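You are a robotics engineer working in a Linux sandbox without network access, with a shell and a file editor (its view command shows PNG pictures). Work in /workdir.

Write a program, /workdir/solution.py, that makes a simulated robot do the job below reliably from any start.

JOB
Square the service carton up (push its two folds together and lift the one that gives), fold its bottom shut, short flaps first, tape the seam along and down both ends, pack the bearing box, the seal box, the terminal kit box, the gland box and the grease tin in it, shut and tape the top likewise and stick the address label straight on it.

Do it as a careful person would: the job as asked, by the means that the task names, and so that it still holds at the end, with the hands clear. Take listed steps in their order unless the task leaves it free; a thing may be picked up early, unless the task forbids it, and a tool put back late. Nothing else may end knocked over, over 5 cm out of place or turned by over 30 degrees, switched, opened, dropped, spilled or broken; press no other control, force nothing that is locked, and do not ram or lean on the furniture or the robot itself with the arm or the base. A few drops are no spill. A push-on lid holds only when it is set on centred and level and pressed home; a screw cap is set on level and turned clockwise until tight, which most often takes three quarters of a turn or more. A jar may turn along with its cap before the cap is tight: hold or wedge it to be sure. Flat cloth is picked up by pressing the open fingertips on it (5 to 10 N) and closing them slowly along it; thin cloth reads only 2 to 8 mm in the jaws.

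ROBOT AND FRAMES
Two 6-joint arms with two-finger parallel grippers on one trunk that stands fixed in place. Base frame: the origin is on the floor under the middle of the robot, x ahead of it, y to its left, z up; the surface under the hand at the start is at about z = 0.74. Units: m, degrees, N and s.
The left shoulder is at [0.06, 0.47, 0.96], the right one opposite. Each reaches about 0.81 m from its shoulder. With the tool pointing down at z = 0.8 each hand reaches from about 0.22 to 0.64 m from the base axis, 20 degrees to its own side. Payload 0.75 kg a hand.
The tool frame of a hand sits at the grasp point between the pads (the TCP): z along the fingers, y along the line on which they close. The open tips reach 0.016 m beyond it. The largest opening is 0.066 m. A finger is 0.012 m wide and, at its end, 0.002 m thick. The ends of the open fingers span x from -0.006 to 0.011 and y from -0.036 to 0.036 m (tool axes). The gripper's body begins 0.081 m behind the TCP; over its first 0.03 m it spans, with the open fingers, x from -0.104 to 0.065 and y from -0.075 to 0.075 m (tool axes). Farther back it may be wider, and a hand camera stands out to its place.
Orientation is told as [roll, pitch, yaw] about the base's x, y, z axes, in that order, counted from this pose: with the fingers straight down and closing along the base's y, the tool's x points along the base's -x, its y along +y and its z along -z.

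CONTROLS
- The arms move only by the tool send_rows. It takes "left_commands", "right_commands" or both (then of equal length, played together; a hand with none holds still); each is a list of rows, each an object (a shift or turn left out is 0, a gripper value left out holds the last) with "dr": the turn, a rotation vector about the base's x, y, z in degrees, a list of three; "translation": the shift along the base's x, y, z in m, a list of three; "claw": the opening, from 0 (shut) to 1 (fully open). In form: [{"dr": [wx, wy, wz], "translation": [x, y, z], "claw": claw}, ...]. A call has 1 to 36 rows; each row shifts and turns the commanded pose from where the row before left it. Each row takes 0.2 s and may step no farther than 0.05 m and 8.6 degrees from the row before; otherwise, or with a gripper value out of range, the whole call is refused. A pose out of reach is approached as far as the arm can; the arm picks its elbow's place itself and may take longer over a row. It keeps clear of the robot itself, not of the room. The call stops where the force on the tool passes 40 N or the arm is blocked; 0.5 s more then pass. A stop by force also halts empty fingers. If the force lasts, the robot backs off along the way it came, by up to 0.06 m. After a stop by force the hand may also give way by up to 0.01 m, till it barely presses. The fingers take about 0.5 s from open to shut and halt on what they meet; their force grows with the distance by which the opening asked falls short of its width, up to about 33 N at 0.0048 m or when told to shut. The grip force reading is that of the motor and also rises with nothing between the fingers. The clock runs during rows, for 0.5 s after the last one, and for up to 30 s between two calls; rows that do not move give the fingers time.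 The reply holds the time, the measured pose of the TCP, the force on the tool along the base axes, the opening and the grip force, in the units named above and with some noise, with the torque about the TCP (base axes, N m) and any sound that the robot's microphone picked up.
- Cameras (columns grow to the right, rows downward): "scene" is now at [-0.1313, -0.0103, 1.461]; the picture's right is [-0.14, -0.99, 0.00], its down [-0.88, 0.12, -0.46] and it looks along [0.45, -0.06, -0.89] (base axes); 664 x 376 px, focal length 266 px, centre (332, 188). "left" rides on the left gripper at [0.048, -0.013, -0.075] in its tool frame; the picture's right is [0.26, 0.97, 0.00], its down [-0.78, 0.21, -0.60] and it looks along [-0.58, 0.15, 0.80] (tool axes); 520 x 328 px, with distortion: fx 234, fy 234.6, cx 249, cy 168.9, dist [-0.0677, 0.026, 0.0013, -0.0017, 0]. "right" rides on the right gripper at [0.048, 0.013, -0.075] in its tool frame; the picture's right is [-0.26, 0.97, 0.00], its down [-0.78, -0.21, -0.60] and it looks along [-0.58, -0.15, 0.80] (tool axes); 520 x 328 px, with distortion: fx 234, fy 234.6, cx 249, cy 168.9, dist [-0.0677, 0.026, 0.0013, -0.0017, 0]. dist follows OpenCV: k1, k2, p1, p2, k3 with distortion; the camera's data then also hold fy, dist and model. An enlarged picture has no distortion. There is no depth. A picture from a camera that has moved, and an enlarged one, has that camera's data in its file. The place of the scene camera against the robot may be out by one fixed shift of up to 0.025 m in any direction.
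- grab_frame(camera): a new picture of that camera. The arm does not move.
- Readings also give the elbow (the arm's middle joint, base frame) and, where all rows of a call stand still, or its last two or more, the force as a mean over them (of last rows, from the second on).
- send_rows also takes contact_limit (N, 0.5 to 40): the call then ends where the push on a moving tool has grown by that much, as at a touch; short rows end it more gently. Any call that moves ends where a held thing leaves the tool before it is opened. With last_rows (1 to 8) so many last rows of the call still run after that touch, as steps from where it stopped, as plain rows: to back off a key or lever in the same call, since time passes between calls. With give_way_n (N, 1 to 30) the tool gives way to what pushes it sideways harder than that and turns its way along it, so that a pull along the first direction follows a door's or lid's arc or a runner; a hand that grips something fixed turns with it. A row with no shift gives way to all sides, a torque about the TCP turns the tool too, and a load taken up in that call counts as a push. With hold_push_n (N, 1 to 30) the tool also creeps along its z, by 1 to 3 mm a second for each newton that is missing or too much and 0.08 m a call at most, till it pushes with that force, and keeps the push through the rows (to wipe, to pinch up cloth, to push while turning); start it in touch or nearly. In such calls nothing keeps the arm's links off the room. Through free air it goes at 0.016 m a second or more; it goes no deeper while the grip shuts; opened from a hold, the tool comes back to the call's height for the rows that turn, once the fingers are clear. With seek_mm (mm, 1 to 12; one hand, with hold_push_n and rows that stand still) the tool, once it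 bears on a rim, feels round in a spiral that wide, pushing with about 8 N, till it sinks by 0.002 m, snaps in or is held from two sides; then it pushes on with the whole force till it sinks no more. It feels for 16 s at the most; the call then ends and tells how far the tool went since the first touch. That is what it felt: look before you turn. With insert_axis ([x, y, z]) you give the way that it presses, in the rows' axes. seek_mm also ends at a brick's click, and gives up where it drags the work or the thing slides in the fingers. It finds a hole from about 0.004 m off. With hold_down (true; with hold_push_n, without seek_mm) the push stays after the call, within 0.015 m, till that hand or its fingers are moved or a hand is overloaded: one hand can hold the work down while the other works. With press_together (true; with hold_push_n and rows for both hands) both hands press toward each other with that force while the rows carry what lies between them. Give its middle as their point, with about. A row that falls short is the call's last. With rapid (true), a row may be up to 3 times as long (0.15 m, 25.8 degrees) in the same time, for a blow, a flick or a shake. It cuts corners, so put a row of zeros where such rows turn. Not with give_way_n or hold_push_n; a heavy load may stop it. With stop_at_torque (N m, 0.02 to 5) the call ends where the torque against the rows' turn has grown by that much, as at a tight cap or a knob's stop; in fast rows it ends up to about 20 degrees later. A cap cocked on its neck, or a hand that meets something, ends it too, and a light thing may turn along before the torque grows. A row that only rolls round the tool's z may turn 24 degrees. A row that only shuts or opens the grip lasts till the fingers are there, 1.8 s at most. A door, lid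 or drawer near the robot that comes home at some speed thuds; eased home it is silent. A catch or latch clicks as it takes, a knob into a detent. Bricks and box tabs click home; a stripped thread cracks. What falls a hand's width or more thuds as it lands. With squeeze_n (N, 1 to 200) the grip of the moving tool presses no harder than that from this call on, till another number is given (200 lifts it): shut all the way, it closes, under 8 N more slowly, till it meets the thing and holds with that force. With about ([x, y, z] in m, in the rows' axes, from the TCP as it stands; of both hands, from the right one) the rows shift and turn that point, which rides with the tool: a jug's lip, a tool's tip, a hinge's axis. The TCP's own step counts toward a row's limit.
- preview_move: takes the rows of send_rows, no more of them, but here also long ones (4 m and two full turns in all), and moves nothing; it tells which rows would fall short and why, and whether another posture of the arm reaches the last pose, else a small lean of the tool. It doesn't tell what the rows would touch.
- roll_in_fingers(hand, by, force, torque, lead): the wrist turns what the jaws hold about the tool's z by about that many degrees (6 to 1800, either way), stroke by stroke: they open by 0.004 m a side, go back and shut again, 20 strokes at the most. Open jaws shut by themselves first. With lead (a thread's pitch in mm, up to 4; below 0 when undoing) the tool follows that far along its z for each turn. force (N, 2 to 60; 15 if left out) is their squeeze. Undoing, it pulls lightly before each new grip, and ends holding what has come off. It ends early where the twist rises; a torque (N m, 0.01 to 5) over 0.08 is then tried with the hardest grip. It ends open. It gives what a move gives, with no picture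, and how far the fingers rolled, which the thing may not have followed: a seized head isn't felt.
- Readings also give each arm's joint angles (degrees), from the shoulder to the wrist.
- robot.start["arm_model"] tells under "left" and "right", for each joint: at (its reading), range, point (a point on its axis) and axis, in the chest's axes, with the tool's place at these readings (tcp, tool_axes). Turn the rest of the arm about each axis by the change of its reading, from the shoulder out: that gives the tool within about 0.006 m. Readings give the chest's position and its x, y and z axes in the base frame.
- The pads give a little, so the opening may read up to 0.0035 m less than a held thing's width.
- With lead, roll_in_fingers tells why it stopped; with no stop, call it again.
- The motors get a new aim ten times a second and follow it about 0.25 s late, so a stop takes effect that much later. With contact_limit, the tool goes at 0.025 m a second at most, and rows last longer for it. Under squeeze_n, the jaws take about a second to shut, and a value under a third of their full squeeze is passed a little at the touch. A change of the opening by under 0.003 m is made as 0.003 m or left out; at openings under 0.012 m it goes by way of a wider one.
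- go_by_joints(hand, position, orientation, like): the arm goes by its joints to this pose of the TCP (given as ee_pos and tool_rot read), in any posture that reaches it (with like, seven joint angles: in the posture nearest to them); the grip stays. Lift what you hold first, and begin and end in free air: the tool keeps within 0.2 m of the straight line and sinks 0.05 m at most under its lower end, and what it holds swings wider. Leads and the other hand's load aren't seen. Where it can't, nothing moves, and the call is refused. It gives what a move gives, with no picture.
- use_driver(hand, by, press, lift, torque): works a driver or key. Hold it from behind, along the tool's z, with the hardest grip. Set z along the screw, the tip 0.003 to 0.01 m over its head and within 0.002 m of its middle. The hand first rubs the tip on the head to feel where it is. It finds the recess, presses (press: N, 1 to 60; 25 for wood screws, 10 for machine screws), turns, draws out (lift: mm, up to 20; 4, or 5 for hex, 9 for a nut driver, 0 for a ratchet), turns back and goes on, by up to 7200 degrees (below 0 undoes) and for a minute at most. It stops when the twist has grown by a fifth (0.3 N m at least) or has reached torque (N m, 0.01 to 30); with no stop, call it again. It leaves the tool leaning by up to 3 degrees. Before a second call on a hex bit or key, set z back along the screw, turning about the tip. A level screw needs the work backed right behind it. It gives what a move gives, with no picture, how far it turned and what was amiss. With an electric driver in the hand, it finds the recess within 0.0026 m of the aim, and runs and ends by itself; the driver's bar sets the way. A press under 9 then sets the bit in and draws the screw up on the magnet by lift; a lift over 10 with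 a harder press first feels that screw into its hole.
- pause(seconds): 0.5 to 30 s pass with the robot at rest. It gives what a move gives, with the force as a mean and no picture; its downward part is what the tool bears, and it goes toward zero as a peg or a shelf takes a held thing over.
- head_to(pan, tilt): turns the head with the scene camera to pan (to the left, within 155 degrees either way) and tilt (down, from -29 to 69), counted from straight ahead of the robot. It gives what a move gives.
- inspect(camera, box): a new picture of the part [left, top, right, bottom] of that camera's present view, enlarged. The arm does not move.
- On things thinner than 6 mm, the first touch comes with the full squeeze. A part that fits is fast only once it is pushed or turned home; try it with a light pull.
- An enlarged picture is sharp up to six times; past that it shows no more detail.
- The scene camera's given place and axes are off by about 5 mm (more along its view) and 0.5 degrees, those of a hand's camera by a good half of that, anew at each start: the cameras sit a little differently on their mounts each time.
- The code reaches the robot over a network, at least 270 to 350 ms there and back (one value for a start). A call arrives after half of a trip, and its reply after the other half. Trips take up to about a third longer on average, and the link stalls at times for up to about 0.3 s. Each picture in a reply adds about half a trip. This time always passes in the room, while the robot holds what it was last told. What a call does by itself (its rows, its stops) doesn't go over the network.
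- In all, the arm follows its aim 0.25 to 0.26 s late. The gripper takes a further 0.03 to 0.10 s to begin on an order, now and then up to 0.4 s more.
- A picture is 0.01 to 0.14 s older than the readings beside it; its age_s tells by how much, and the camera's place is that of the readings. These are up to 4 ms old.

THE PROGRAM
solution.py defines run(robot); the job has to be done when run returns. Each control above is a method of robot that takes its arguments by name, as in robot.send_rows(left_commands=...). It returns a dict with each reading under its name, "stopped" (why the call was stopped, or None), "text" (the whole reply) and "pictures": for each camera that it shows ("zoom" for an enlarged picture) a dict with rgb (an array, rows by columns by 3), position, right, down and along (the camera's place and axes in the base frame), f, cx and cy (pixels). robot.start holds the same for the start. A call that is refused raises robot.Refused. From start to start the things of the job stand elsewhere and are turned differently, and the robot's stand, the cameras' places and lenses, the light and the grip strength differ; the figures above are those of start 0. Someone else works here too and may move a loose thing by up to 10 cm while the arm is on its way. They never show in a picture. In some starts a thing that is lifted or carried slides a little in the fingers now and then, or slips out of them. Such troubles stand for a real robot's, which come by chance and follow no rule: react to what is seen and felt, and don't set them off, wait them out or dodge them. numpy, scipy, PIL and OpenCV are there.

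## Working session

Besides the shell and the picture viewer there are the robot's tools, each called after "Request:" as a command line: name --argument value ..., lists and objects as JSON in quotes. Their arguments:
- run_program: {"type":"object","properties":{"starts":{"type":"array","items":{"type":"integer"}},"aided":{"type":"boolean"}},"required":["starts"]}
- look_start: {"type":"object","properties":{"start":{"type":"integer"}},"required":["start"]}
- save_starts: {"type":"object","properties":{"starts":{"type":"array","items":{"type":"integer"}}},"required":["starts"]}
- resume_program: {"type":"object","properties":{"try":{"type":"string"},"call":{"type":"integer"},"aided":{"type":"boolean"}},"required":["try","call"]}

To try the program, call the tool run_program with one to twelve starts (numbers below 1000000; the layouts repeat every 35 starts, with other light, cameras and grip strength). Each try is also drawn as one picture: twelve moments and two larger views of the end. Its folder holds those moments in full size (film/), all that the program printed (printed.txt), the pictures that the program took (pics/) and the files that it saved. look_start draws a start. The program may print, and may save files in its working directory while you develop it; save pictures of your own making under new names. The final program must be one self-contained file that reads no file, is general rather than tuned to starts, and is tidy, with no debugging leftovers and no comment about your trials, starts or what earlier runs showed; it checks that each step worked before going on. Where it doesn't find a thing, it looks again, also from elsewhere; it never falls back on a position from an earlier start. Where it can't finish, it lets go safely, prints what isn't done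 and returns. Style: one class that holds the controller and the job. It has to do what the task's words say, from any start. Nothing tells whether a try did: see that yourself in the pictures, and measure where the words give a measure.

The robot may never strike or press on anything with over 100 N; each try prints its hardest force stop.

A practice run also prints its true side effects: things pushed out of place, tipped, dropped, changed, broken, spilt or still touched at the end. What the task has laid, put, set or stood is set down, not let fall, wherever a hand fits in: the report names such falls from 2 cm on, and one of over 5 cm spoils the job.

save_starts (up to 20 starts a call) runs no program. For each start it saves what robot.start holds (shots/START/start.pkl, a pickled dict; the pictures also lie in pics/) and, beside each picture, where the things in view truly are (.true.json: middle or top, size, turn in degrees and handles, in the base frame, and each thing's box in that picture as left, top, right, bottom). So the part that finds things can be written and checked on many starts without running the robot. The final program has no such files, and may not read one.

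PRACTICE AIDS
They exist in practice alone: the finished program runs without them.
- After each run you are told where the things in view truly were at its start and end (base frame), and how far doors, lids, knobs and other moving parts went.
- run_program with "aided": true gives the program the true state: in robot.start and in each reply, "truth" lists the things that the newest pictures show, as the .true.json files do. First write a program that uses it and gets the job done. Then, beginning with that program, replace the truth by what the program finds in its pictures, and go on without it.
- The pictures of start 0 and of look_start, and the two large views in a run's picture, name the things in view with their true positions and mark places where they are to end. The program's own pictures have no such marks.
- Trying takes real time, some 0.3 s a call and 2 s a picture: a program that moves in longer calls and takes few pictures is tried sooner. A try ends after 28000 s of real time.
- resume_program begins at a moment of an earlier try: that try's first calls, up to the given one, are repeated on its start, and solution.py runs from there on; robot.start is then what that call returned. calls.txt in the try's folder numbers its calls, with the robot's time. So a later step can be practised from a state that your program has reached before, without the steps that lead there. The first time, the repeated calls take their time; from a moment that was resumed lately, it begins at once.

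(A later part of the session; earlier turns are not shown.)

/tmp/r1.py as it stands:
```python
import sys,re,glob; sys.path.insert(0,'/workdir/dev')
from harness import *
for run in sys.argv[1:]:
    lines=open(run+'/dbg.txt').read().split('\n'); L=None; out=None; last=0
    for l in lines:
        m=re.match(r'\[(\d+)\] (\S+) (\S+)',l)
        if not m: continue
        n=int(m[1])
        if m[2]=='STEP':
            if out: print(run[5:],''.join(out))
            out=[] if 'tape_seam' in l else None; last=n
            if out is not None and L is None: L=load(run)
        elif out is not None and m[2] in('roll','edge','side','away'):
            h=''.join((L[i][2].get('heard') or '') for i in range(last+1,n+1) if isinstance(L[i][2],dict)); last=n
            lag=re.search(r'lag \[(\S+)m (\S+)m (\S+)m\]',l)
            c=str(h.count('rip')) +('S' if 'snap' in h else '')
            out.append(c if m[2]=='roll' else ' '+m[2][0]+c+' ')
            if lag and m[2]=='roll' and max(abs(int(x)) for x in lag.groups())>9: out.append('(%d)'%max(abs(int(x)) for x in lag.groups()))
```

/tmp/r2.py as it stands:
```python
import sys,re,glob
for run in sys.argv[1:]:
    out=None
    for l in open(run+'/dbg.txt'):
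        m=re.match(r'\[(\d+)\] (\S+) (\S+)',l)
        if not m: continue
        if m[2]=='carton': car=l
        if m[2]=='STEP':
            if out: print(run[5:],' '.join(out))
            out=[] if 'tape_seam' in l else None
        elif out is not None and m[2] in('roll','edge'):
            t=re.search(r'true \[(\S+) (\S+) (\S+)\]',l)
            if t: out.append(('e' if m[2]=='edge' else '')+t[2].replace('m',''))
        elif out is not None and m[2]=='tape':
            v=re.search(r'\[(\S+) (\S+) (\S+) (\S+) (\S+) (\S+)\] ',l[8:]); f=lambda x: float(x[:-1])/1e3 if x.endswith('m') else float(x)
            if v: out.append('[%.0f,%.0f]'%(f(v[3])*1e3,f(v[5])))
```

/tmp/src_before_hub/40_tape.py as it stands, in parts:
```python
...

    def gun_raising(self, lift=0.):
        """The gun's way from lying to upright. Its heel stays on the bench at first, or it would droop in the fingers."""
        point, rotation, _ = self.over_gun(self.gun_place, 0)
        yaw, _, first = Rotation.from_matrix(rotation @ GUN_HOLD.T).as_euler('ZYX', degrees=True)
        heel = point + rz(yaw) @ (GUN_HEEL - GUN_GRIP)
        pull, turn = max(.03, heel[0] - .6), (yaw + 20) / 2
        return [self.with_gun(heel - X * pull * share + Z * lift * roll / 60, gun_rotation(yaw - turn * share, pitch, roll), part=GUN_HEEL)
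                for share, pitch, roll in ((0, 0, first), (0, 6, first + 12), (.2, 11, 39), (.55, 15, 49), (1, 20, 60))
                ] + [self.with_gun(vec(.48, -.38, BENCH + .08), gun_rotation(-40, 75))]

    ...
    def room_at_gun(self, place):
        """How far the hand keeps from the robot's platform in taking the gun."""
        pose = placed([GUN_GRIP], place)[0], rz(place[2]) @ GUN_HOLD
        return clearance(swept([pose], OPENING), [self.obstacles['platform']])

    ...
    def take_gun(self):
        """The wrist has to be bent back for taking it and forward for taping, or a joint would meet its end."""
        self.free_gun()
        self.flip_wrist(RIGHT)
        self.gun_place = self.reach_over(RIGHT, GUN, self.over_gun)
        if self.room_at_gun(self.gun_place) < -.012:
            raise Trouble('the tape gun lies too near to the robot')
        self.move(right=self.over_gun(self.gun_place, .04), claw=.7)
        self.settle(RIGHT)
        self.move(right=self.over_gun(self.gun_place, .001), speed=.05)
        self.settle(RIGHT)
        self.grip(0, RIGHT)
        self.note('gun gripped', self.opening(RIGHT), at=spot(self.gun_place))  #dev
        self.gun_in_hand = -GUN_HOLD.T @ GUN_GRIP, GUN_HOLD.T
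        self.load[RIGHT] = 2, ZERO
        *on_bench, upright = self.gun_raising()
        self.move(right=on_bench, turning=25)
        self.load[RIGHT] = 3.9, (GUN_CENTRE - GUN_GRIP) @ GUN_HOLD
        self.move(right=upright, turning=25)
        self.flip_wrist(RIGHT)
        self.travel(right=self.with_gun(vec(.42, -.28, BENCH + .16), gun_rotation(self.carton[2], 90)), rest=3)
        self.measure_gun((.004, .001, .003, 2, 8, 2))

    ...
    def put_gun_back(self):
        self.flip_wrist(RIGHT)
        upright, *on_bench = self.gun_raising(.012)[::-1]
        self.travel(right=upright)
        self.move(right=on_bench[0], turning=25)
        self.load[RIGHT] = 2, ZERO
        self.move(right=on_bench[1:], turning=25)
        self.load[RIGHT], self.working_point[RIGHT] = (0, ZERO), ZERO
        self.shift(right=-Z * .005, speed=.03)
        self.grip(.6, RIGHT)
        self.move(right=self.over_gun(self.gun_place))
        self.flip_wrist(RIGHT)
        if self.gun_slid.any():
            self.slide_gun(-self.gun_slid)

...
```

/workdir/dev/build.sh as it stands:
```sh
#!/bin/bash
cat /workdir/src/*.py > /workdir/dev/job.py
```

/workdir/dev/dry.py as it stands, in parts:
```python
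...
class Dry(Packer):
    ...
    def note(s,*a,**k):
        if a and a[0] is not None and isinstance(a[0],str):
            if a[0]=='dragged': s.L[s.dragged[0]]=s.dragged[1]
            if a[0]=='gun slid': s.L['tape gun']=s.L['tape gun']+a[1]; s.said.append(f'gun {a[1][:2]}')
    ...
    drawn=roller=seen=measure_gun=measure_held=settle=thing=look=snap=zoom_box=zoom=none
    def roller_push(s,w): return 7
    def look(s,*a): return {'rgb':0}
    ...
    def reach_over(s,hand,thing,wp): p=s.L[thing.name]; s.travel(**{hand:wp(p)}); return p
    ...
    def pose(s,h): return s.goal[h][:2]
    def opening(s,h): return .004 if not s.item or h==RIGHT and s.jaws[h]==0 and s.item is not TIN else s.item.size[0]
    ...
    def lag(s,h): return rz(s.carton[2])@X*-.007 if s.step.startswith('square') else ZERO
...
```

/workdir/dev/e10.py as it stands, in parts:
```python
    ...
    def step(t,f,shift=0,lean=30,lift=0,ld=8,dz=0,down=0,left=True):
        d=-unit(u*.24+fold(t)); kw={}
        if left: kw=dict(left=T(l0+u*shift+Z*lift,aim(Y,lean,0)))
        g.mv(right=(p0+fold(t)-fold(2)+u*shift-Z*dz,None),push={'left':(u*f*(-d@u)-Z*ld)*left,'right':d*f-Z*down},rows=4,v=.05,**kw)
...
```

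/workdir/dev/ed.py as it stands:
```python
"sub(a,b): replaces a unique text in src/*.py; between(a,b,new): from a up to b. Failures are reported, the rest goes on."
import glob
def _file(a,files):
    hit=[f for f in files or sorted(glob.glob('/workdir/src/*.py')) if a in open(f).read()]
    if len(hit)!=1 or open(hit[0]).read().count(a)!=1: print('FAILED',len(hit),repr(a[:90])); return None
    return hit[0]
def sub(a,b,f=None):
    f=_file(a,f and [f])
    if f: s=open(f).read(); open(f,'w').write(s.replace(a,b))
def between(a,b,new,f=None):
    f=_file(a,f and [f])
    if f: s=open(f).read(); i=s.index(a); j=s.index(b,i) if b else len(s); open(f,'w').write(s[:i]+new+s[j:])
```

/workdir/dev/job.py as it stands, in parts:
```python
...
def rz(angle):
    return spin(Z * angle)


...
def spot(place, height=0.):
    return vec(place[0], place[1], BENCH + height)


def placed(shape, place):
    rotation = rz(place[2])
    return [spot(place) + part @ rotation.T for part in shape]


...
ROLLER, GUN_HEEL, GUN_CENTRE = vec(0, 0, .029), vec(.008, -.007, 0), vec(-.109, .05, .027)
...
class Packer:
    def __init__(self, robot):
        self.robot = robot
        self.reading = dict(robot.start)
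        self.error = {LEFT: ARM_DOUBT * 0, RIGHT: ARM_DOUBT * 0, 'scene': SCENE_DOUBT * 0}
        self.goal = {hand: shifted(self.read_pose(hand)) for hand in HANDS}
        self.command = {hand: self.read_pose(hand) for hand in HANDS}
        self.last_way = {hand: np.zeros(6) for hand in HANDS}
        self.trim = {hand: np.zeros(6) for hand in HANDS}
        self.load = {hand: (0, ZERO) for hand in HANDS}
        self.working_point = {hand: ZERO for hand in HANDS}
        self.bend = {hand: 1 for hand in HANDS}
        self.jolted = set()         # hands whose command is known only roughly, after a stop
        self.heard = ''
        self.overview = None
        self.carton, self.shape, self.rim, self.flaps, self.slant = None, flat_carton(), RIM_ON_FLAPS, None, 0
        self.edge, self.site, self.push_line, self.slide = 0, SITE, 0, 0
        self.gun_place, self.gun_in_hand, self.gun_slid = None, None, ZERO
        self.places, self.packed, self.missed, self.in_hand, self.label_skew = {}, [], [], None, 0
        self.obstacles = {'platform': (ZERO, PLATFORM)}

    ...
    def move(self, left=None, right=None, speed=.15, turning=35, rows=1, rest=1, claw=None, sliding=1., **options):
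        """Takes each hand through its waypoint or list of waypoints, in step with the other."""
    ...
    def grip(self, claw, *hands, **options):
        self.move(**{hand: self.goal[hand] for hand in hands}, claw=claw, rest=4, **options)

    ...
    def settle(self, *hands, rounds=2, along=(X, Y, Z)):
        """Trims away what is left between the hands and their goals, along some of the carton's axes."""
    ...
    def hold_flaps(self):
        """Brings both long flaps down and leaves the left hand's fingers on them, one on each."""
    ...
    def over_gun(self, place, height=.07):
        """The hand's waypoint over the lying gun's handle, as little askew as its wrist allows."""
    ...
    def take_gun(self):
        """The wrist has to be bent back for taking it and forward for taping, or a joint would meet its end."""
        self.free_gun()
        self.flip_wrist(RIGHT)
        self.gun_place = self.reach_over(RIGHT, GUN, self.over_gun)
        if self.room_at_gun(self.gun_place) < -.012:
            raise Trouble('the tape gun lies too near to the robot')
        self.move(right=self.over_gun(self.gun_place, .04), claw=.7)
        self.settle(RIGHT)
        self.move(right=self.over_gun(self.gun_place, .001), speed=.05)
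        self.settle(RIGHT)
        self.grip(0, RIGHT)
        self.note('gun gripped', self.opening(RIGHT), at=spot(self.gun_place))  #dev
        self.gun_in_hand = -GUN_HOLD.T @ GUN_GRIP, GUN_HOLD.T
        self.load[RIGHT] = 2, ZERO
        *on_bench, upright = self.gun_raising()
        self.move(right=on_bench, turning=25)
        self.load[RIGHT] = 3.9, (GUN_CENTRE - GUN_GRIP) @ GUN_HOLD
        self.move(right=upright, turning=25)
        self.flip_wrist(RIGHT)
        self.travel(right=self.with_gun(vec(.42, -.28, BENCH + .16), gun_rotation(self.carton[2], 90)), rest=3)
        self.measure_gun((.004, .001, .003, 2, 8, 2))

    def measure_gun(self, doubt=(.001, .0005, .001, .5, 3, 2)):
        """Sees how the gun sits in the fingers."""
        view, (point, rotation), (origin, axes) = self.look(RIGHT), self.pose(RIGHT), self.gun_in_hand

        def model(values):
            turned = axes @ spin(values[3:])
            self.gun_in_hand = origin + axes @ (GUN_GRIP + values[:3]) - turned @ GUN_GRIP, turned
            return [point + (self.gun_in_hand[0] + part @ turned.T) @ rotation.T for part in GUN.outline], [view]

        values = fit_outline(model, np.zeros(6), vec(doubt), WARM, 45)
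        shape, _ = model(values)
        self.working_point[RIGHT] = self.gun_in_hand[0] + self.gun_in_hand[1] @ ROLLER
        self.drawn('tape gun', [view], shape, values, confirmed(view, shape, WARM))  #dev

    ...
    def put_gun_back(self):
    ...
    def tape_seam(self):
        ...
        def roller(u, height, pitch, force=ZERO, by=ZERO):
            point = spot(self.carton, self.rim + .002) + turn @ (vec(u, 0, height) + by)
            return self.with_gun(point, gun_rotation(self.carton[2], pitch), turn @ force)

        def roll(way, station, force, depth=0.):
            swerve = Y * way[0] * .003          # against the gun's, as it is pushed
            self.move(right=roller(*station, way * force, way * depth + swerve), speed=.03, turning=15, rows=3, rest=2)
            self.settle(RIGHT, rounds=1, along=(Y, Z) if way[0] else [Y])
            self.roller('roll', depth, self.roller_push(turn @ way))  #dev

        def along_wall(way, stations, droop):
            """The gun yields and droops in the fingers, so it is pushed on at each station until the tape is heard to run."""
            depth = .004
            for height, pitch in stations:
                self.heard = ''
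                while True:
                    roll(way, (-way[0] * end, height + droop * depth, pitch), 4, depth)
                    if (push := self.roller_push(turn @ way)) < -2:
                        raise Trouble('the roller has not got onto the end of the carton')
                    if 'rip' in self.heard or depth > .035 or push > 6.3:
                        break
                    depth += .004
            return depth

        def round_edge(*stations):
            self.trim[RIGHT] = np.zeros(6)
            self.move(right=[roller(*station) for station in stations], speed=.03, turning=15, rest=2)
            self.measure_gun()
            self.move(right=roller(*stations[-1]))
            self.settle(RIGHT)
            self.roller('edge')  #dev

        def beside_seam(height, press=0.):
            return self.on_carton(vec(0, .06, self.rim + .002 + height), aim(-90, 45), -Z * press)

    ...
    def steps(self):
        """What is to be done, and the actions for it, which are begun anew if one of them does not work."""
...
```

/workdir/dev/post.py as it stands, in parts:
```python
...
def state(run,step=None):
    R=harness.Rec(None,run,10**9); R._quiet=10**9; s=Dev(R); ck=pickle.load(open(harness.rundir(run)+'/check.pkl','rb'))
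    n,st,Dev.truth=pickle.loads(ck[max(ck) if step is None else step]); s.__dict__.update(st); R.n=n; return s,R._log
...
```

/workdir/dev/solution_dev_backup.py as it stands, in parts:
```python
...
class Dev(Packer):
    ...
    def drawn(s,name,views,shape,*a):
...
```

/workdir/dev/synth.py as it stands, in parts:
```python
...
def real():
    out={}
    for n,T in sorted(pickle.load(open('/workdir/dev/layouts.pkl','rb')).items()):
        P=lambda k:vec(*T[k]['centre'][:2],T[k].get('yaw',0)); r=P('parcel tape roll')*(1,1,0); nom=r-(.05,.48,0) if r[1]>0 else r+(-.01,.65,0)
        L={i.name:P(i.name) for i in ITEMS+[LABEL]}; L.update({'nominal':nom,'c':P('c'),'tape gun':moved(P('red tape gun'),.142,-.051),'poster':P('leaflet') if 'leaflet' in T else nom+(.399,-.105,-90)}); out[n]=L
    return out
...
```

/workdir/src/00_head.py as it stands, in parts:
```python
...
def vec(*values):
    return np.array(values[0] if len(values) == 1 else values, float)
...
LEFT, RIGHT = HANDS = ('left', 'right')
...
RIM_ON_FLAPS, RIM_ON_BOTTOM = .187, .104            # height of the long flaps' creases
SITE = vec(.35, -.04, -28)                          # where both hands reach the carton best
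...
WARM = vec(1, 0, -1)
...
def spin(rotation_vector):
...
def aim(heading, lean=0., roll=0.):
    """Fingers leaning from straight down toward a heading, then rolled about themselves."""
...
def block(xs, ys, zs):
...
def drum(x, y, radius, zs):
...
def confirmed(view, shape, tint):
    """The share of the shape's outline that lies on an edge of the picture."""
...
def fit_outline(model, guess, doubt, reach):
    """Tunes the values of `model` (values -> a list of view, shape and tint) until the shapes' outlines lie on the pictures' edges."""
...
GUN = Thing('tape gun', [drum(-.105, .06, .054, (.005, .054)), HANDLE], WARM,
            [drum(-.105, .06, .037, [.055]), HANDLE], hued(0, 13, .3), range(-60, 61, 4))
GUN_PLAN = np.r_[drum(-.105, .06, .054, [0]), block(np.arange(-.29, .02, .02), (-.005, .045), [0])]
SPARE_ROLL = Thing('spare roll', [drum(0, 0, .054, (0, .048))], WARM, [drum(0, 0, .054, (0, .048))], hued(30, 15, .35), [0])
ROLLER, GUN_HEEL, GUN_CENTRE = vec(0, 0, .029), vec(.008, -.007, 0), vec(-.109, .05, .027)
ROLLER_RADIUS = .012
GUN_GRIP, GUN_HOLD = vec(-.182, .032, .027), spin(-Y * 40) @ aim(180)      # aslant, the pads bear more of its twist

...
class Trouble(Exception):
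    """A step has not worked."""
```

```bash
cd /workdir && PYTHONPATH=dev python3 - <<'E'
from ed import *
sub('''GUN_PLAN = np.r_''','''GUN_HUB = [drum(-.105, .06, .038, (.054, .056))]
GUN_PLAN = np.r_''')
between('''    def measure_gun(self''','''    def roller_push''','''    def measure_gun(self, doubt=(.002, .0005, .001, .5, 3, 2)):
        """Sees how the gun sits in the fingers, by its outline and by its hub, which is less green than the tape round it."""
        view, (point, rotation), (origin, axes) = self.look(RIGHT), self.pose(RIGHT), self.gun_in_hand

        def model(values):
            turned = axes @ spin(values[3:])
            self.gun_in_hand = origin + axes @ (GUN_GRIP + values[:3]) - turned @ GUN_GRIP, turned
            return [(view, [point + (self.gun_in_hand[0] + part @ turned.T) @ rotation.T for part in shape], tint)
                    for shape, tint in ((GUN.outline, WARM), (GUN_HUB, -Y))]

        def match(values):
            return sum(confirmed(*sight) for sight in model(values))

        values = fit_outline(model, np.zeros(6), vec(doubt), 45)
        if match(values) < .7:
            slid = max((fit_outline(model, np.r_[by, 0, by[2] * 500, 0], vec(GRIP_DOUBT), 45)
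                        for by in block((0, .012, .025), [0], (0, -.012, -.025))), key=match)
            values = slid if match(slid) > match(values) + .3 else values
        unseen = match(values) < .4
        self.drawn('tape gun', [view], model(values)[0][1], values, match(values))  #dev
        origin, axes = self.gun_in_hand
        self.working_point[RIGHT] = origin + axes @ ROLLER
        if unseen or np.any(np.abs(GUN_HOLD @ (origin + axes @ GUN_GRIP)) > (.02, .01, .011)):
            raise Trouble('the tape gun has slid in the fingers')

''')
sub('''self.measure_gun((.004, .001, .003, 2, 8, 2))''','''self.measure_gun(GRIP_DOUBT)''')
sub('''GUN_GRIP, GUN_HOLD = vec(''','''GRIP_DOUBT = .004, .001, .003, 2, 8, 2
GUN_GRIP, GUN_HOLD = vec(''')
sub('''            self.roller('roll', depth, self.roller_push(turn @ way))  #dev
''','''            self.roller('roll', depth, self.roller_push(turn @ way))  #dev
            if np.abs(self.lag(RIGHT) @ turn).max() > .019:
                raise Trouble('the roller is not where it should be')
''')
between('''            depth = .004
            for height''','''        def round_edge''','''            depth, runs = .004, False
            for height, pitch in stations:
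                self.heard = ''
                while True:
                    roll(way, (-way[0] * end, height + droop * depth, pitch), 4, depth)
                    if (push := self.roller_push(turn @ way)) < -2:
                        raise Trouble('the roller has not got onto the end of the carton')
                    if 'rip' in self.heard or depth > .035 or push > 6.3:
                        break
                    depth += .004
                runs |= 'rip' in self.heard
            if not runs:
                raise Trouble('the tape does not run')
            return depth

''')
sub('''aim(-90, 45), -Z * press)''','''aim(SITE[2] - 90 - self.carton[2], 45), -Z * press)''')
E
grep -n '^SITE' src/00_head.py; sed -n 1,200p dev/dry.py | cut -c1-220 | head -70
```

```text
53:SITE = vec(.35, -.04, -28)                          # where both hands reach the carton best
"""dry.py [-s n_synthetic] [-c] [starts]: kinematic dry run of all steps; reach, joint margins and (with -c) clearances."""
import sys,glob,json,subprocess,pickle,traceback; sys.path.insert(0,'/workdir/dev'); subprocess.run('/workdir/dev/build.sh')
from job import *
import job,synth
np.set_printoptions(precision=3,suppress=True,linewidth=250)
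job.fit_print=lambda *a:(np.zeros(6),1); job.project=lambda v,p:p; job.sample=lambda im,p:np.ones(p.shape)*(1,1,-1 if len(p)==7 else 1)
GUNPTS=np.concatenate(GUN.outline+[drum(0,0,.012,(.003,.055))]); HP={k:hand_points(k*.066/5) for k in range(6)}
def poster(pts,place):
    l=(pts-spot(place))@rz(place[2]); b=np.abs(l[:,:2])-(.21,.0965); return np.maximum(np.linalg.norm(np.maximum(b,0),axis=1)+np.minimum(b.max(1),0),(l[:,2]-.135-1.43*l[:,1])/1.745).min()
class Dry(Packer):
    def __init__(s,L,n=0):
        class R: start={h+k:v for h in HANDS for k,v in(('_ee_pos',[.3,.3*SIDE[h],1.05]),('_tool_rot',[0,0,0]))}
        Packer.__init__(s,R); s.L=dict(L); s.n=n; s.stat={}; s.near={}; s.step=''; s.jaws=dict.fromkeys(HANDS,1); s.said=[]; s.item=None; s.check=True
    def log(s,*a,**k):
        if a[0]=='aside': s.said.append(f'{s.step}: aside {a[1]} {a[2][:2]}->{a[3][:2]}')
        if a[0]=="leans" and min(a[1].values())<60: s.said.append(f"leans {a[1]}")
        if a[0]=='drag out': s.said.append(f'{s.step}: drag out {a[1]} {a[2]} by {a[3][:2]} {vec(a[4])} {a[5]:.3f} {a[6]:.3f}'); s.item=[i for i in GOODS[LEFT]+[TIN] if i.name==a[1]][0]; s.dragged=a[1],a[2]+a[3]
        if a[0]=='drag': s.said.append(f'drag {a[1]} by {a[2]-a[1]}')
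        if a[0]=='plan': s.plan='line %.3f slide %.2f '%a[1:3]+' '.join(f'{k[:7]}:{v*1e3:.0f}' for k,v in a[3].items())
        if a[0]=='label grasp' and a[1]<.003 or a[0].startswith('TROUBLE'): s.said.append(str(a))
    def note(s,*a,**k):
        if a and a[0] is not None and isinstance(a[0],str):
            if a[0]=='dragged': s.L[s.dragged[0]]=s.dragged[1]
            if a[0]=='gun slid': s.L['tape gun']=s.L['tape gun']+a[1]; s.said.append(f'gun {a[1][:2]}')
    def none(s,*a,**k): pass
    drawn=roller=seen=measure_gun=measure_held=settle=thing=look=snap=zoom_box=zoom=none
    def roller_push(s,w): return 7
    def look(s,*a): return {'rgb':0}
    zoom=look
    def find(s,thing): return s.L[thing.name]
    def reach_over(s,hand,thing,wp): p=s.L[thing.name]; s.travel(**{hand:wp(p)}); return p
    def call(s,*a,**k): return {}
    def pose(s,h): return s.goal[h][:2]
    def opening(s,h): return .004 if not s.item or h==RIGHT and s.jaws[h]==0 and s.item is not TIN else s.item.size[0]
    def lead(s,h,w,way):
        q=s.joints(h,w); m=np.minimum(q-JOINT_LOW,JOINT_HIGH-q); m[4]=min(m[4],abs(q[4])); r=s.stat.setdefault((s.step,h),[0,999,0]); r[0]=max(r[0],stretch(h,w))
        if np.isnan(q).any() or m.min()<0: raise Trouble(f'{h} out of reach {w[0]} {stretch(h,w):.3f} {q.round()}')
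        if m.min()<r[1]: r[1:3]=m.min(),(m.argmin()+1)*np.sign(q[m.argmin()]-60)
        return w[:2]
    def side_views(s,hand): s.park(hand); yield None
    def search_print(s,v,item,*a): return s.L[item.name],1
    def search(s,*a): return s.L['nominal']+((.05,.48,0) if a[3][1]>0 else (.01,-.65,0)),1
    def locate(s,shape,guess,*a,**k): return guess,1
    def locate_print(s,v,it,p): s.item=it; return p,1
    def feel(s,*hands,**k):
        if s.step=='square_up': s.shift(-Z*.01,-Z*.01)
        if k.get('most')==.08:
            h=hands[0]; p,R=s.goal[h][:2]; s.shift(**{h:-Z*((p+R@s.middle_in_hand(s.item))[2]-s.item.size[2]/2-BENCH-s.floor)})
    def set_down(s,hand,item,routes,floor=0,slide=0):
        s.floor=floor; Packer.set_down(s,hand,item,routes,floor,slide); p,R=s.goal[hand][:2]; o,A=s.in_hand; s.L[item.name]=vec(*(p+R@o)[:2],bearing((R@A)[:,0]))
    def send(s,ticks,claws,options):
        for h in ticks[-1]:
            if claws.get(h) is not None: s.jaws[h]=claws[h]
            if s.check and h==RIGHT and 'gun' in s.step:
                for t in ticks: s.near[s.step,h,'bench']=min(s.near.get((s.step,h,'bench'),9),(t[h][0][0]+HP[1]@t[h][0][1].T)[:,2].min()-BENCH-.005)
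            if s.check:
                ws=[t[h][0] for t in ticks[::2]+ticks[-1:]]; P=HP[round(s.jaws[h]*5)]; gun=h==RIGHT and s.load[h][0]>1.5
                if gun: P=np.r_[P,s.gun_in_hand[0]+GUNPTS@s.gun_in_hand[1].T]
                pts=np.concatenate([w[0]+P@w[1].T for w in ws]); pts=pts[pts[:,2]<1.02]
                if len(pts):
                    c={k:clearance(pts,[o]) for k,o in synth.obstacles(s.L).items() if k not in s.packed+['poster'] and not(s.item and k==s.item.name and ('pack' in s.step or 'room' in s.step)) and not(k[:3]=='gun' and (
                    c['poster']=poster(pts,s.L['poster'])
                    for k,v in c.items(): s.near[s.step,h,k]=min(s.near.get((s.step,h,k),9),v)
            s.goal[h],s.last_way[h],s.command[h]=ticks[-1][h]
    def find_carton(s,shape,guess,doubt,hands=HANDS): s.park(*hands); s.shape=shape(vec(guess)); return vec(guess)
    def calibrate(s):
        s.carton,s.edge=s.L['c'],max(.222,s.L['nominal'][0]-.195)
        for h in HANDS: s.goal[h]=s.lookout(h)
    def lag(s,h): return rz(s.carton[2])@X*-.007 if s.step.startswith('square') else ZERO
def one(a):
```

```bash
cd /workdir && sed -i "s/    def roller_push(s,w): return 7/    def roller_push(s,w): s.heard+='rip'; return 7/" dev/dry.py && sed -n '/^def one/,$p' dev/dry.py | cut -c1-260
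```

```text
def one(a):
    n,L,check,first=a; s=Dry(L,n); s.check=check; s.plan=''
    for i,act in enumerate(x for _,*acts in s.steps() for x in acts):
        s.step=act.__name__+'T'*(i>21 and act.__name__ in('fold_long_flaps','hold_flaps','check_tape','take_gun','tape_seam','put_gun_back'))
        if first and i>first: break
        try: act()
        except (Trouble,StopIteration,ValueError) as e: s.said.append(f"FAIL {s.step} {e!r} {[f.name+str(f.lineno) for f in traceback.extract_tb(e.__traceback__)][1:5]}"); break
    return n,s.stat,s.near,s.said,f'site {s.site[:2]} '+s.plan
if __name__=='__main__':
    from multiprocessing import Pool
    a=sys.argv[1:]; opt=lambda k,d:(a.pop(a.index(k)+1),a.remove(k))[0] if k in a else d
    ns=int(opt('-s',0)); last=int(opt('-l',0)); check='-c' in a; quiet='-q' in a; only=[int(x) for x in a if x.isdigit()]
    Ls={100+i:synth.synthetic(i) for i in range(ns)} if ns else synth.real(); worst={}; near={}
    for n,stat,nr,said,plan in Pool(4).map(one,[(n,L,check,last) for n,L in Ls.items() if not only or n in only]):
        if not quiet or any('FAIL' in x or 'TROUBLE' in x for x in said): print(n,'' if quiet else plan,'|',' ; '.join(said)[:330])
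        for k,r in stat.items(): w=worst.setdefault(k,[(0,),(999,)]); w[0]=max(w[0],(round(r[0],3),n)); w[1]=min(w[1],(round(r[1]),int(r[2]),n))
        for k,v in nr.items():
            if v<.003: near.setdefault(k,[]).append((round(v*1e3),n))
    for k,w in worst.items():
        if w[0][0]>.555 or w[1][0]<7 or k[0][:4]=='tape': print(f'{k[0]:24}{k[1]:6}','stretch %.3f (%d)'%w[0],'margin %d q%d (%d)'%w[1])
    for k,v in near.items(): print('NEAR',*k,len(v),sorted(v)[:5])
```

```bash
cd /workdir && cat > /tmp/d1.py <<'E'
import sys; sys.path.insert(0,'/workdir/dev')
from dry import *
Ls=synth.real()
def prep(L):
    s=Dry(L); s.check=False
    for i,act in enumerate(x for _,*acts in s.steps() for x in acts):
        if i==8: return s
        s.step=act.__name__; act()
import copy
s0=prep(Ls[21])
for rim in (RIM_ON_FLAPS,RIM):
  for x,y in ((.35,-.06),(.39,-.05),(.39,-.1),(.33,-.02)):
    row=[]
    for yaw in (-60,-50,-40,-30,-20,-10):
        s=copy.deepcopy(s0); s.carton=vec(x,y,yaw); s.rim=rim; s.stat={}
        try:
            for a in (s.hold_flaps,s.take_gun,s.tape_seam): s.step=a.__name__; a()
            row.append('%.3f/%2d'%(s.stat['tape_seam',RIGHT][0],min(v[1] for k,v in s.stat.items() if k[0]!='take_gun')))
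        except Trouble as e: row.append(s.step[:4]+' '+str(e)[:1]+str([f.lineno for f in traceback.extract_tb(e.__traceback__)][1]))
    print(rim,x,y,row)
# put back with a slid gun
for n,L in Ls.items():
    s=prep(L); s.step='a'; s.hold_flaps(); s.take_gun(); out=[]
    for dz,ry,dx in ((-.025,-10,0),(-.03,-18,0),(-.03,-30,0),(0,0,.025)):
        t=copy.deepcopy(s); t.stat={}; axes=GUN_HOLD.T; turned=axes@spin(Y*ry); t.gun_in_hand=axes@vec(dx,0,dz)-turned@GUN_GRIP,turned
        try: t.put_gun_back(); out.append('%.3f/%d'%tuple(t.stat['a',RIGHT][:2]))
        except Trouble as e: out.append(str(e)[-50:])
    print(n,out)
E
grep -n '^RIM' src/00_head.py; OMP_NUM_THREADS=1 python3 /tmp/d1.py 2>&1 | cut -c1-200 | tail -36
```

```text
52:RIM_ON_FLAPS, RIM_ON_BOTTOM = .187, .104            # height of the long flaps' creases
Traceback (most recent call last):
  File "/tmp/d1.py", line 11, in <module>
    for rim in (RIM_ON_FLAPS,RIM):
                             ^^^
NameError: name 'RIM' is not defined
```

```bash
cd /workdir && sed -i 's/RIM_ON_FLAPS,RIM)/RIM_ON_FLAPS,RIM_ON_BOTTOM)/' /tmp/d1.py; OMP_NUM_THREADS=1 python3 /tmp/d1.py 2>&1 | cut -c1-200 | tail -36
```

```text
0.187 0.35 -0.06 ['tape r1438', 'tape r1438', '0.595/11', '0.530/19', '0.565/21', 'tape r1425']
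0.187 0.39 -0.05 ['tape r1438', 'tape r1438', '0.597/11', '0.555/22', '0.603/10', 'hold a1244']
0.187 0.39 -0.1 ['tape l1432', 'tape l1432', 'tape l1432', '0.543/14', '0.590/13', 'hold a1244']
0.187 0.33 -0.02 ['tape r1438', 'tape r1438', 'tape r1438', '0.573/15', '0.561/24', 'tape r1425']
0.104 0.35 -0.06 ['tape r1438', 'tape r1438', '0.586/ 3', '0.518/13', '0.540/12', '0.588/12']
0.104 0.39 -0.05 ['tape r1438', 'tape r1438', '0.588/ 6', '0.530/15', '0.580/14', 'hold a1244']
0.104 0.39 -0.1 ['tape l1432', 'hold r1237', '0.538/ 8', '0.517/12', '0.566/15', 'tape r1425']
0.104 0.33 -0.02 ['tape r1438', 'tape r1438', 'tape r1439', '0.562/ 9', '0.536/ 9', '0.586/ 8']
0 ['0.395/10', '0.395/10', '0.413/10', '0.395/11']
1 ['0.399/11', '0.431/11', '0.472/8', '0.395/11']
2 ['0.395/10', '0.395/10', '0.414/9', '0.395/11']
3 ['0.395/8', '0.395/8', '0.395/8', '0.395/11']
4 ['0.395/11', '0.395/11', '0.410/11', '0.395/11']
5 ['0.442/11', '0.474/11', '0.514/7', '0.392/11']
6 ['0.413/11', '0.446/11', '0.489/5', '0.395/11']
7 ['0.395/8', '0.395/8', '0.416/7', '0.395/11']
8 ['0.395/11', '0.412/11', '0.455/7', '0.395/11']
9 ['0.395/11', '0.395/10', '0.395/10', '0.395/11']
10 ['0.399/11', '0.431/11', '0.473/6', '0.395/11']
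11 ['0.440/11', '0.440/11', '0.440/11', '0.440/11']
12 ['0.395/11', '0.418/11', '0.459/8', '0.395/11']
14 ['0.417/11', '0.449/11', '0.491/6', '0.392/11']
16 ['0.417/11', '0.449/11', '0.491/6', '0.392/11']
21 ['0.395/11', '0.395/11', '0.421/11', '0.395/11']
22 ['0.438/11', '0.471/11', '0.515/5', '0.395/11']
23 ['0.395/11', '0.395/11', '0.395/11', '0.395/9']
```

```bash
cd /workdir && cat dev/go.py | head -30; sed -n 44,68p dev/wrap.py | cut -c1-220; python3 dev/go.py 114_start56 26 -l 29
```

```text
"""go.py [try first_step [max_call]] [-l last_step] [-x extra.py]: writes solution.py; with a try, finds the call to resume from."""
import sys,os,subprocess
sys.path.insert(0,'/workdir/dev'); import harness
a=sys.argv[1:]; opt=lambda k,d:(a.pop(a.index(k)+1),a.remove(k))[0] if k in a else d
last=int(opt('-l',99)); extra=opt('-x',None); show=opt('-s',None)
subprocess.run('/workdir/dev/build.sh'); src=open('/workdir/dev/job.py').read()+open('/workdir/dev/wrap.py').read()+(open(extra).read() if extra else '')
rep=None; first=upto=0
if a:
    rep=os.path.basename(harness.rundir(a[0])); first=int(a[1]); g={'__name__':'x'}; exec(compile(src,'solution','exec'),g)
    if show: g['Dev'].out=sys.stdout; g['Dev'].folder='/workdir/dev/fits'; os.makedirs('/workdir/dev/fits',exist_ok=True)
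    try: g['drive'](None,rep,first,int(a[2]) if len(a)>2 else 10**9,last,quiet=int(show or 0)); upto=g['drive'].R.n
    except harness.Mismatch as m: upto=m.args[0]; print(m.args)
    except AttributeError as e:
        if 'NoneType' not in str(e): raise
        upto=int(a[2])
    print('resume',rep,upto)
else: compile(src,'solution','exec')
if not show: open('/workdir/solution.py','w').write(src+f"\n\ndef run(robot):\n    Dev.out=open('dbg.txt','w'); drive(robot,{rep!r},{first},{upto},{last})\n")
def drive(robot,replay=None,first=0,upto=0,last=99,quiet=None):
    "first: step to begin with, from the checkpoint of the try 'replay'; calls up to 'upto' are replayed"
    R=harness.Rec(robot,replay,upto); R._quiet=upto if quiet is None else quiet; s=Dev(R)
    if replay:
        d=harness.rundir(replay); ck=pickle.load(open(d+'/check.pkl','rb')); n,state,Dev.truth=pickle.loads(ck[first]); s.__dict__.update(state); R.n=n
        ck={k:v for k,v in ck.items() if k<=first}
        for e in R._log[1:n+1]: R._w(e)
    else: ck={}
    drive.R=R; drive.s=s; acts=[(g,a) for g,(name,*actions) in enumerate(s.steps()) for a in actions]+[(99,None)]
    s.bend={h:int(s.bend[h]) for h in HANDS}; i=first; tries={}
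    while True:
        g,act=acts[i]
        if i not in ck or i==first: ck[i]=pickle.dumps((R.n,{k:v for k,v in s.__dict__.items() if k!='robot'},Dev.truth))
        if robot: pickle.dump(ck,open('check.pkl','wb'))
        if i>last or not act: break
        s.log('STEP',i,act.__name__,'t',s.reading['t'])
        try:
            if tries.get(g) and acts[i-1][0]!=g: s.recover()
            act(); i+=1
        except Trouble as e:
            s.log('TROUBLE',e,[f.lineno for f in traceback.extract_tb(e.__traceback__)][1:5]); print('TROUBLE',i,act.__name__,e)
            if robot: s.snap('scene')
            tries[g]=tries.get(g,0)+1; i=[a[0] for a in acts].index(g)
            if tries[g]>=Dev.tries: return
    s.log('END t',s.reading['t']); print('END',i)
TROUBLE 26 take_gun the tape gun has slid in the fingers
(905, 'send_rows', 'send_rows')
resume 114_start56 905
```

Request:
resume_program --try "114_start56" --call 905 --aided true

```text
start 56: the program ran to its end; ended at 2068 s after 169 calls; force stops 0; side effects: none; picture: runs/115_start56/film.png
truly, at the start (base frame, m): service carton middle [0.44, 0.035, 0.742], turned -90.0 degrees; bearing box middle [0.418, 0.226, 0.757], turned -71.0 degrees; service carton inside top [0.395, 0.035, 0.828], turned -90.0 degrees; seal box middle [0.474, 0.336, 0.752], turned 170.0 degrees; terminal kit box middle [0.316, 0.41, 0.758], turned 76.0 degrees; gland box middle [0.322, 0.205, 0.756], turned 61.0 degrees; grease tin middle [0.32, -0.32, 0.758], turned -90.0 degrees; address label middle [0.59, 0.28, 0.815], turned -90.0 degrees; service carton back bottom flap middle [0.346, -0.135, 0.752], turned to 0.0 degrees (shut 90.0, open 0.0); service carton front bottom flap middle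 [0.346, 0.035, 0.742], turned to 0.0 degrees (shut 90.0, open 0.0); service carton left bottom flap middle [0.35, 0.07, 0.749], turned to 0.0 degrees (shut 90.0, open 0.0); service carton back wall middle [0.44, -0.135, 0.752], turned to 178.0 degrees (shut 90.0, open 0.0); service carton left wall middle [0.44, 0.07, 0.749], turned to 2.0 degrees (shut 90.0, open 0.0); label feeder middle [0.616, 0.28, 0.777], turned -90.0 degrees; parcel tape roll middle [0.49, 0.515, 0.764], turned -90.0 degrees; service carton back top flap middle [0.534, -0.135, 0.752], turned to 0.0 degrees (shut 90.0, open 0.0)
truly, at the end (base frame, m): service carton middle [0.325, -0.137, 0.792], turned 153.0 degrees; address label middle [0.59, 0.28, 0.815], turned -90.0 degrees; service carton front top flap middle [0.344, -0.099, 0.843], turned to 90.1 degrees (shut 90.0, open 0.0); service carton left top flap middle [0.433, -0.095, 0.839], turned to 90.0 degrees (shut 90.0, open 0.0); service carton right top flap middle [0.293, -0.024, 0.839], turned to 90.0 degrees (shut 90.0, open 0.0); service carton back top flap middle [0.382, -0.02, 0.843], turned to 90.3 degrees (shut 90.0, open 0.0); service carton left wall middle [0.472, -0.114, 0.792], turned to 89.4 degrees (shut 90.0, open 0.0); red tape gun middle [0.466, -0.393, 0.769], turned 20.0 degrees; service carton right wall middle [0.255, -0.004, 0.792], turned to 89.4 degrees (shut 90.0, open 0.0); service carton back wall middle [0.402, 0.018, 0.792], turned to 90.6 degrees (shut 90.0, open 0.0)
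truly, parts that move: service carton back bottom flap turns from 90 (shut) to 0 (open) degrees: 0 at the start, 0 to 90.4 on the way, 90 at the end; service carton front bottom flap turns from 90 (shut) to 0 (open) degrees: 0 at the start, -0.3 to 90.3 on the way, 90 at the end; service carton left bottom flap turns from 90 (shut) to 0 (open) degrees: 0 at the start, -39.9 to 151.7 on the way, 89.7 at the end; service carton back wall turns from 90 (shut) to 0 (open) degrees: 178 at the start, 45 to 178 on the way, 90.6 at the end; service carton left wall turns from 90 (shut) to 0 (open) degrees: 2 at the start, 2 to 135 on the way, 89.4 at the end; service carton back top flap turns from 90 (shut) to 0 (open) degrees: 0 at the start, -28.5 to 90.3 on the way, 90.3 at the end; service carton front top flap turns from 90 (shut) to 0 (open) degrees: 0 at the start, -73.2 to 90.3 on the way, 90.1 at the end; service carton left top flap turns from 90 (shut) to 0 (open) degrees: 0 at the start, -0.1 to 131.7 on the way, 90 at the end
TROUBLE 26 take_gun the tape gun has slid in the fingers
END 30
```

```bash
cd /workdir && ls runs | tail -2 && grep -v -E '\] (roll|heard|edge)' runs/115_start56/dbg.txt | cut -c1-170 | sed 's/ bb=.*//' | head -50; python3 /tmp/r2.py runs/115_start56; python3 /tmp/r1.py runs/115_start56
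```

```text
114_start56
115_start56
[905] tape gun [0m -0m -29m 60m -16.1 -1.5] 1.5 | [470m -284m 1046m -121 75]
[905] TROUBLE the tape gun has slid in the fingers [1333 1358]
[906] STEP 25 hold_flaps t 1748.4
[930] carton [359m -57m -27.6] [475m 615m 812m] | [362m -57m 748m 152 90]
[940] held [-29m -5m 112m] | lag -1 -1 0; -0 -0 -1; | [362m -57m 748m 152 90]
[946] carton [358m -56m -26.4] [500m 500m] | [362m -57m 748m 152 90]
[946] STEP 26 take_gun t 1840.5
[949] tape gun [618m -409m 14.5] 617m 971m | [468m -394m 769m 14 0]
[953] tape gun [618m -409m 14.5] 617m 971m | [468m -394m 769m 14 0]
[956] tape gun [617m -407m 14.4] 904m | [468m -394m 769m 14 0]
[962] gun gripped 22m | lag -2 1 0; -1 1 -1; | [362m -57m 748m 152 90]
[968] tape gun [1m -1m -2m -446m -562m -918m] 1.6 | [463m -303m 1044m 112 91]
[968] STEP 27 tape_seam t 1892.6
[971] tape gun [-0m 0m 0m 101m -72m -80m] 1.5 | [569m -160m 917m 151 91]
[986] tape gun [1m -0m 1m 456m 1.7 1.8] 1.6 | [519m -136m 1 122 93]
[1006] side | lag -1 3 -6; -1 1 4; | [362m -57m 748m 152 90]
[1007] tape gun [-1m 0m -0m -63m -1031m -2.3] 1.6 | [454m -106m 989m 156 90]
[1023] tape gun [0m -1m -0m 283m 61m 1123m] 1106m | [124m 62m 942m -26 91]
[1029] tape gun [0m -0m 0m 157m -72m 2m] 1187m | [128m 60m 929m -26 91]
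[1051] away mine [-153m 2m -29m] p51 true [-163m -2m -36m] p54 [362m -57m 152] lag [-3m -2m 1m] F11 op22.1
[1053] tape gun [1m 1m 0m -559m 805m -2.6] 1.5 | [154m -130m 1030m -24 91]
[1055] STEP 28 put_gun_back t 2019.3
[1066] STEP 29 check_tape t 2053.9
[1070] carton [362m -59m -26.5 89.9 90.1 88.6 89.9] [720m 773m 839m] | [362m -57m 748m 152 90]
[1074] tape [653m 662m 667m 682m 652m 669m 661m 664m 653m 656m 632m 612m 613m 589m 561m 425m 438m 468m]
[1074] END t 2067.5
115_start56 [0,-0] e4 -1 6 4 [1,2] e2 0 -2 -1 -3 [-0,-1] -2 -3 -3 -2 -3 -2 [-0,0] e-3 [0,-0] e-3 -2 1 1 -0 -0 -1 [0,1]
115_start56  e0 111 e0 1011 s0 112111 e0  e0 111000S a0 
```

```bash
cd /workdir && cat > /tmp/r3.py <<'E'
import sys,re; sys.path.insert(0,'/workdir/dev')
from post import *
for run in sys.argv[1:]:
    txt=open(run+'/dbg.txt').read()
    ns=[int(m) for m in re.findall(r'\[(\d+)\] gun gripped',txt)]
    if not ns: continue
    s,L=state(run,10); G=[(n,t) for n,(k,kw,r) in enumerate(L) if isinstance(r,dict) for t in r.get('truth') or [] if t['name']=='red tape gun']
    at_=lambda n:[t for m,t in G if m<=n][-1]; c0=vec(G[0][1]['centre']); out=[]
    s.bend[RIGHT]=-1
    for n in ns:
        t=at_(n-5); pl=vec(*(vec(t['centre'])+rz(t['yaw'])@vec(.142,-.051,0))[:2],t['yaw'])
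        sk=Rotation.from_matrix(s.over_gun(pl,0)[1]@GUN_HOLD.T).as_euler('ZYX',degrees=True)[0]-t['yaw']
        out.append('y%d %s skew%d grip%d |'%(t['yaw'],((vec(t['centre'])-c0)[:2]*1e3).round().astype(int),round(sk),at_(n)['yaw']))
    t=G[-1][1]; print(run[5:],*out,'end y%d'%t['yaw'],((vec(t['centre'])-c0)[:2]*1e3).round().astype(int))
E
python3 /tmp/r3.py runs/11[234]_* | sed 's/  */ /g'; grep -n -i 'gun' dev/synth.py | cut -c1-250
```

```text
112_start15 y28 [0 0] skew0 grip29 | y32 [1 0] skew0 grip33 | end y37 [ 5 -2]
112_start18 y30 [0 0] skew0 grip30 | y32 [5 1] skew0 grip32 | end y34 [10 3]
112_start22 y34 [0 0] skew0 grip34 | y37 [4 4] skew0 grip37 | end y39 [3 5]
112_start3 y-15 [0 0] skew7 grip-7 | y-3 [-4 1] skew0 grip-3 | end y1 [-4 -4]
113_start16 y10 [0 0] skew0 grip10 | y16 [-1 2] skew0 grip16 | end y20 [-1 2]
113_start17 y7 [0 0] skew3 grip7 | y14 [ 0 -2] skew0 grip14 | end y18 [ 1 -4]
113_start19 y10 [0 0] skew0 grip10 | y15 [2 2] skew0 grip15 | end y19 [4 2]
113_start20 y7 [0 0] skew0 grip7 | y8 [ 6 -6] skew0 grip8 | end y9 [ 8 -6]
113_start23 y10 [0 0] skew3 grip10 | y17 [4 1] skew0 grip16 | end y22 [ 7 -1]
113_start24 y10 [0 0] skew0 grip8 | y12 [ 2 -4] skew0 grip11 | end y16 [ 5 -7]
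114_start35 y5 [0 0] skew0 grip4 | y12 [2 2] skew0 grip12 | end y18 [3 1]
114_start37 y-3 [0 0] skew7 grip10 | y17 [-11 2] skew0 grip17 | end y22 [-11 3]
114_start40 y23 [0 0] skew0 grip22 | y26 [3 1] skew0 grip26 | end y29 [2 3]
114_start42 y3 [0 0] skew0 grip2 | y7 [11 7] skew0 grip6 | end y129 [-15 257]
114_start54 y10 [0 0] skew0 grip9 | y14 [2 2] skew0 grip14 | y17 [4 4] skew0 grip17 | y20 [16 7] skew0 grip20 | end y128 [-23 316]
114_start56 y10 [0 0] skew0 grip9 | y13 [ 0 -1] skew0 grip12 | y18 [13 6] skew0 grip17 | end y136 [ 10 276]
7:    o['feeder']=(moved(L['address label'],y=.026),FEEDER); g=L['tape gun']
8:    o['gun roll']=(moved(g,-.105,.06),vec(.11,.11,.058),.055); o['gun']=(moved(g,-.142,.02),vec(.31,.05,.055))
16:        L={i.name:P(i.name) for i in ITEMS+[LABEL]}; L.update({'nominal':nom,'c':P('c'),'tape gun':moved(P('red tape gun'),.142,-.051),'poster':P('leaflet') if 'leaflet' in T else nom+(.399,-.105,-90)}); out[n]=L
24:        L={'nominal':nom,'c':nom+(0,0,-90)+J(15),'tape gun':moved(nom+(.04,-.42,10)+J(25)*(.75,.9,1),.142,-.051),'address label':nom+(.14,.24,-90)+J(30)*(1,2.2,1),'poster':nom+(.36,-.1,-90)+J(17)*(1.1,2.5,1)}
26:        o=obstacles(L); o['c']=(moved(L['c'],.085),vec(.413,.274,.012)); names=['c','feeder','gun roll','gun','poster']
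27:        ok=lambda k,others:clearance(ring(o[k]),[o[j] for j in others if j!=k and not(k[:3]==j[:3]=='gun')])>.004
```

```bash
cd /workdir && PYTHONPATH=dev python3 - <<'E'
from ed import *
sub('''    def gun_raising(self, lift=0.):''','''    def gun_raising(self, place, lift=0.):''')
sub('''self.over_gun(self.gun_place, 0)
        yaw, _''','''self.over_gun(place, 0)
        yaw, _''')
between('''        self.gun_place = self.reach_over(RIGHT, GUN, self.over_gun)''','''        self.gun_in_hand = -GUN_HOLD''','''        place = self.reach_over(RIGHT, GUN, self.over_gun)
        if self.room_at_gun(place) < -.012:
            raise Trouble('the tape gun lies too near to the robot')
        if self.gun_home is None or np.linalg.norm(placed([GUN_CENTRE], place)[0] - placed([GUN_CENTRE], self.gun_home)[0]) > .025:
            self.gun_home = place
        self.move(right=self.over_gun(place, .04), claw=.7)
        self.settle(RIGHT)
        self.move(right=self.over_gun(place, .001), speed=.05)
        self.settle(RIGHT)
        self.grip(0, RIGHT)
        self.note('gun gripped', self.opening(RIGHT), at=spot(place))  #dev
        if self.opening(RIGHT) < .015:
            raise Trouble('the tape gun is not in the fingers')
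''')
sub('''self.gun_raising()''','''self.gun_raising(place)''')
sub('''self.gun_raising(.012)''','''self.gun_raising(self.gun_home, .012)''')
sub('''        self.move(right=self.over_gun(self.gun_place))''','''        self.move(right=self.over_gun(self.gun_home))''')
sub('''self.gun_place, self.gun_in_hand''','''self.gun_home, self.gun_in_hand''')
E
grep -n 'gun_place' src/*.py dev/wrap.py dev/dry.py; sed -n '/def take_gun/,/def measure_gun/p' src/40_tape.py
```

```text
    def take_gun(self):
        """The wrist has to be bent back for taking it and forward for taping, or a joint would meet its end."""
        self.free_gun()
        self.flip_wrist(RIGHT)
        place = self.reach_over(RIGHT, GUN, self.over_gun)
        if self.room_at_gun(place) < -.012:
            raise Trouble('the tape gun lies too near to the robot')
        if self.gun_home is None or np.linalg.norm(placed([GUN_CENTRE], place)[0] - placed([GUN_CENTRE], self.gun_home)[0]) > .025:
            self.gun_home = place
        self.move(right=self.over_gun(place, .04), claw=.7)
        self.settle(RIGHT)
        self.move(right=self.over_gun(place, .001), speed=.05)
        self.settle(RIGHT)
        self.grip(0, RIGHT)
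        self.note('gun gripped', self.opening(RIGHT), at=spot(place))  #dev
        if self.opening(RIGHT) < .015:
            raise Trouble('the tape gun is not in the fingers')
        self.gun_in_hand = -GUN_HOLD.T @ GUN_GRIP, GUN_HOLD.T
        self.load[RIGHT] = 2, ZERO
        *on_bench, upright = self.gun_raising(place)
        self.move(right=on_bench, turning=25)
        self.load[RIGHT] = 3.9, (GUN_CENTRE - GUN_GRIP) @ GUN_HOLD
        self.move(right=upright, turning=25)
        self.flip_wrist(RIGHT)
        self.travel(right=self.with_gun(vec(.42, -.28, BENCH + .16), gun_rotation(self.carton[2], 90)), rest=3)
        self.measure_gun(GRIP_DOUBT)

    def measure_gun(self, doubt=(.002, .0005, .001, .5, 3, 2)):
```

```bash
cd /workdir && OMP_NUM_THREADS=1 python3 dev/dry.py -q 2>&1 | tail -8 | cut -c1-200; python3 dev/go.py
```

```text
square_up               right  stretch 0.571 (22) margin 21 q-2 (22)
stand_up                left   stretch 0.577 (5) margin 20 q5 (5)
stand_up                right  stretch 0.559 (16) margin 12 q6 (1)
fold_long_flaps         left   stretch 0.565 (16) margin 26 q-2 (5)
tape_seam               right  stretch 0.527 (2) margin 34 q-2 (2)
tape_seam               left   stretch 0.546 (2) margin 28 q-5 (2)
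tape_seamT              right  stretch 0.504 (2) margin 21 q-5 (2)
tape_seamT              left   stretch 0.526 (2) margin 14 q-5 (2)
```

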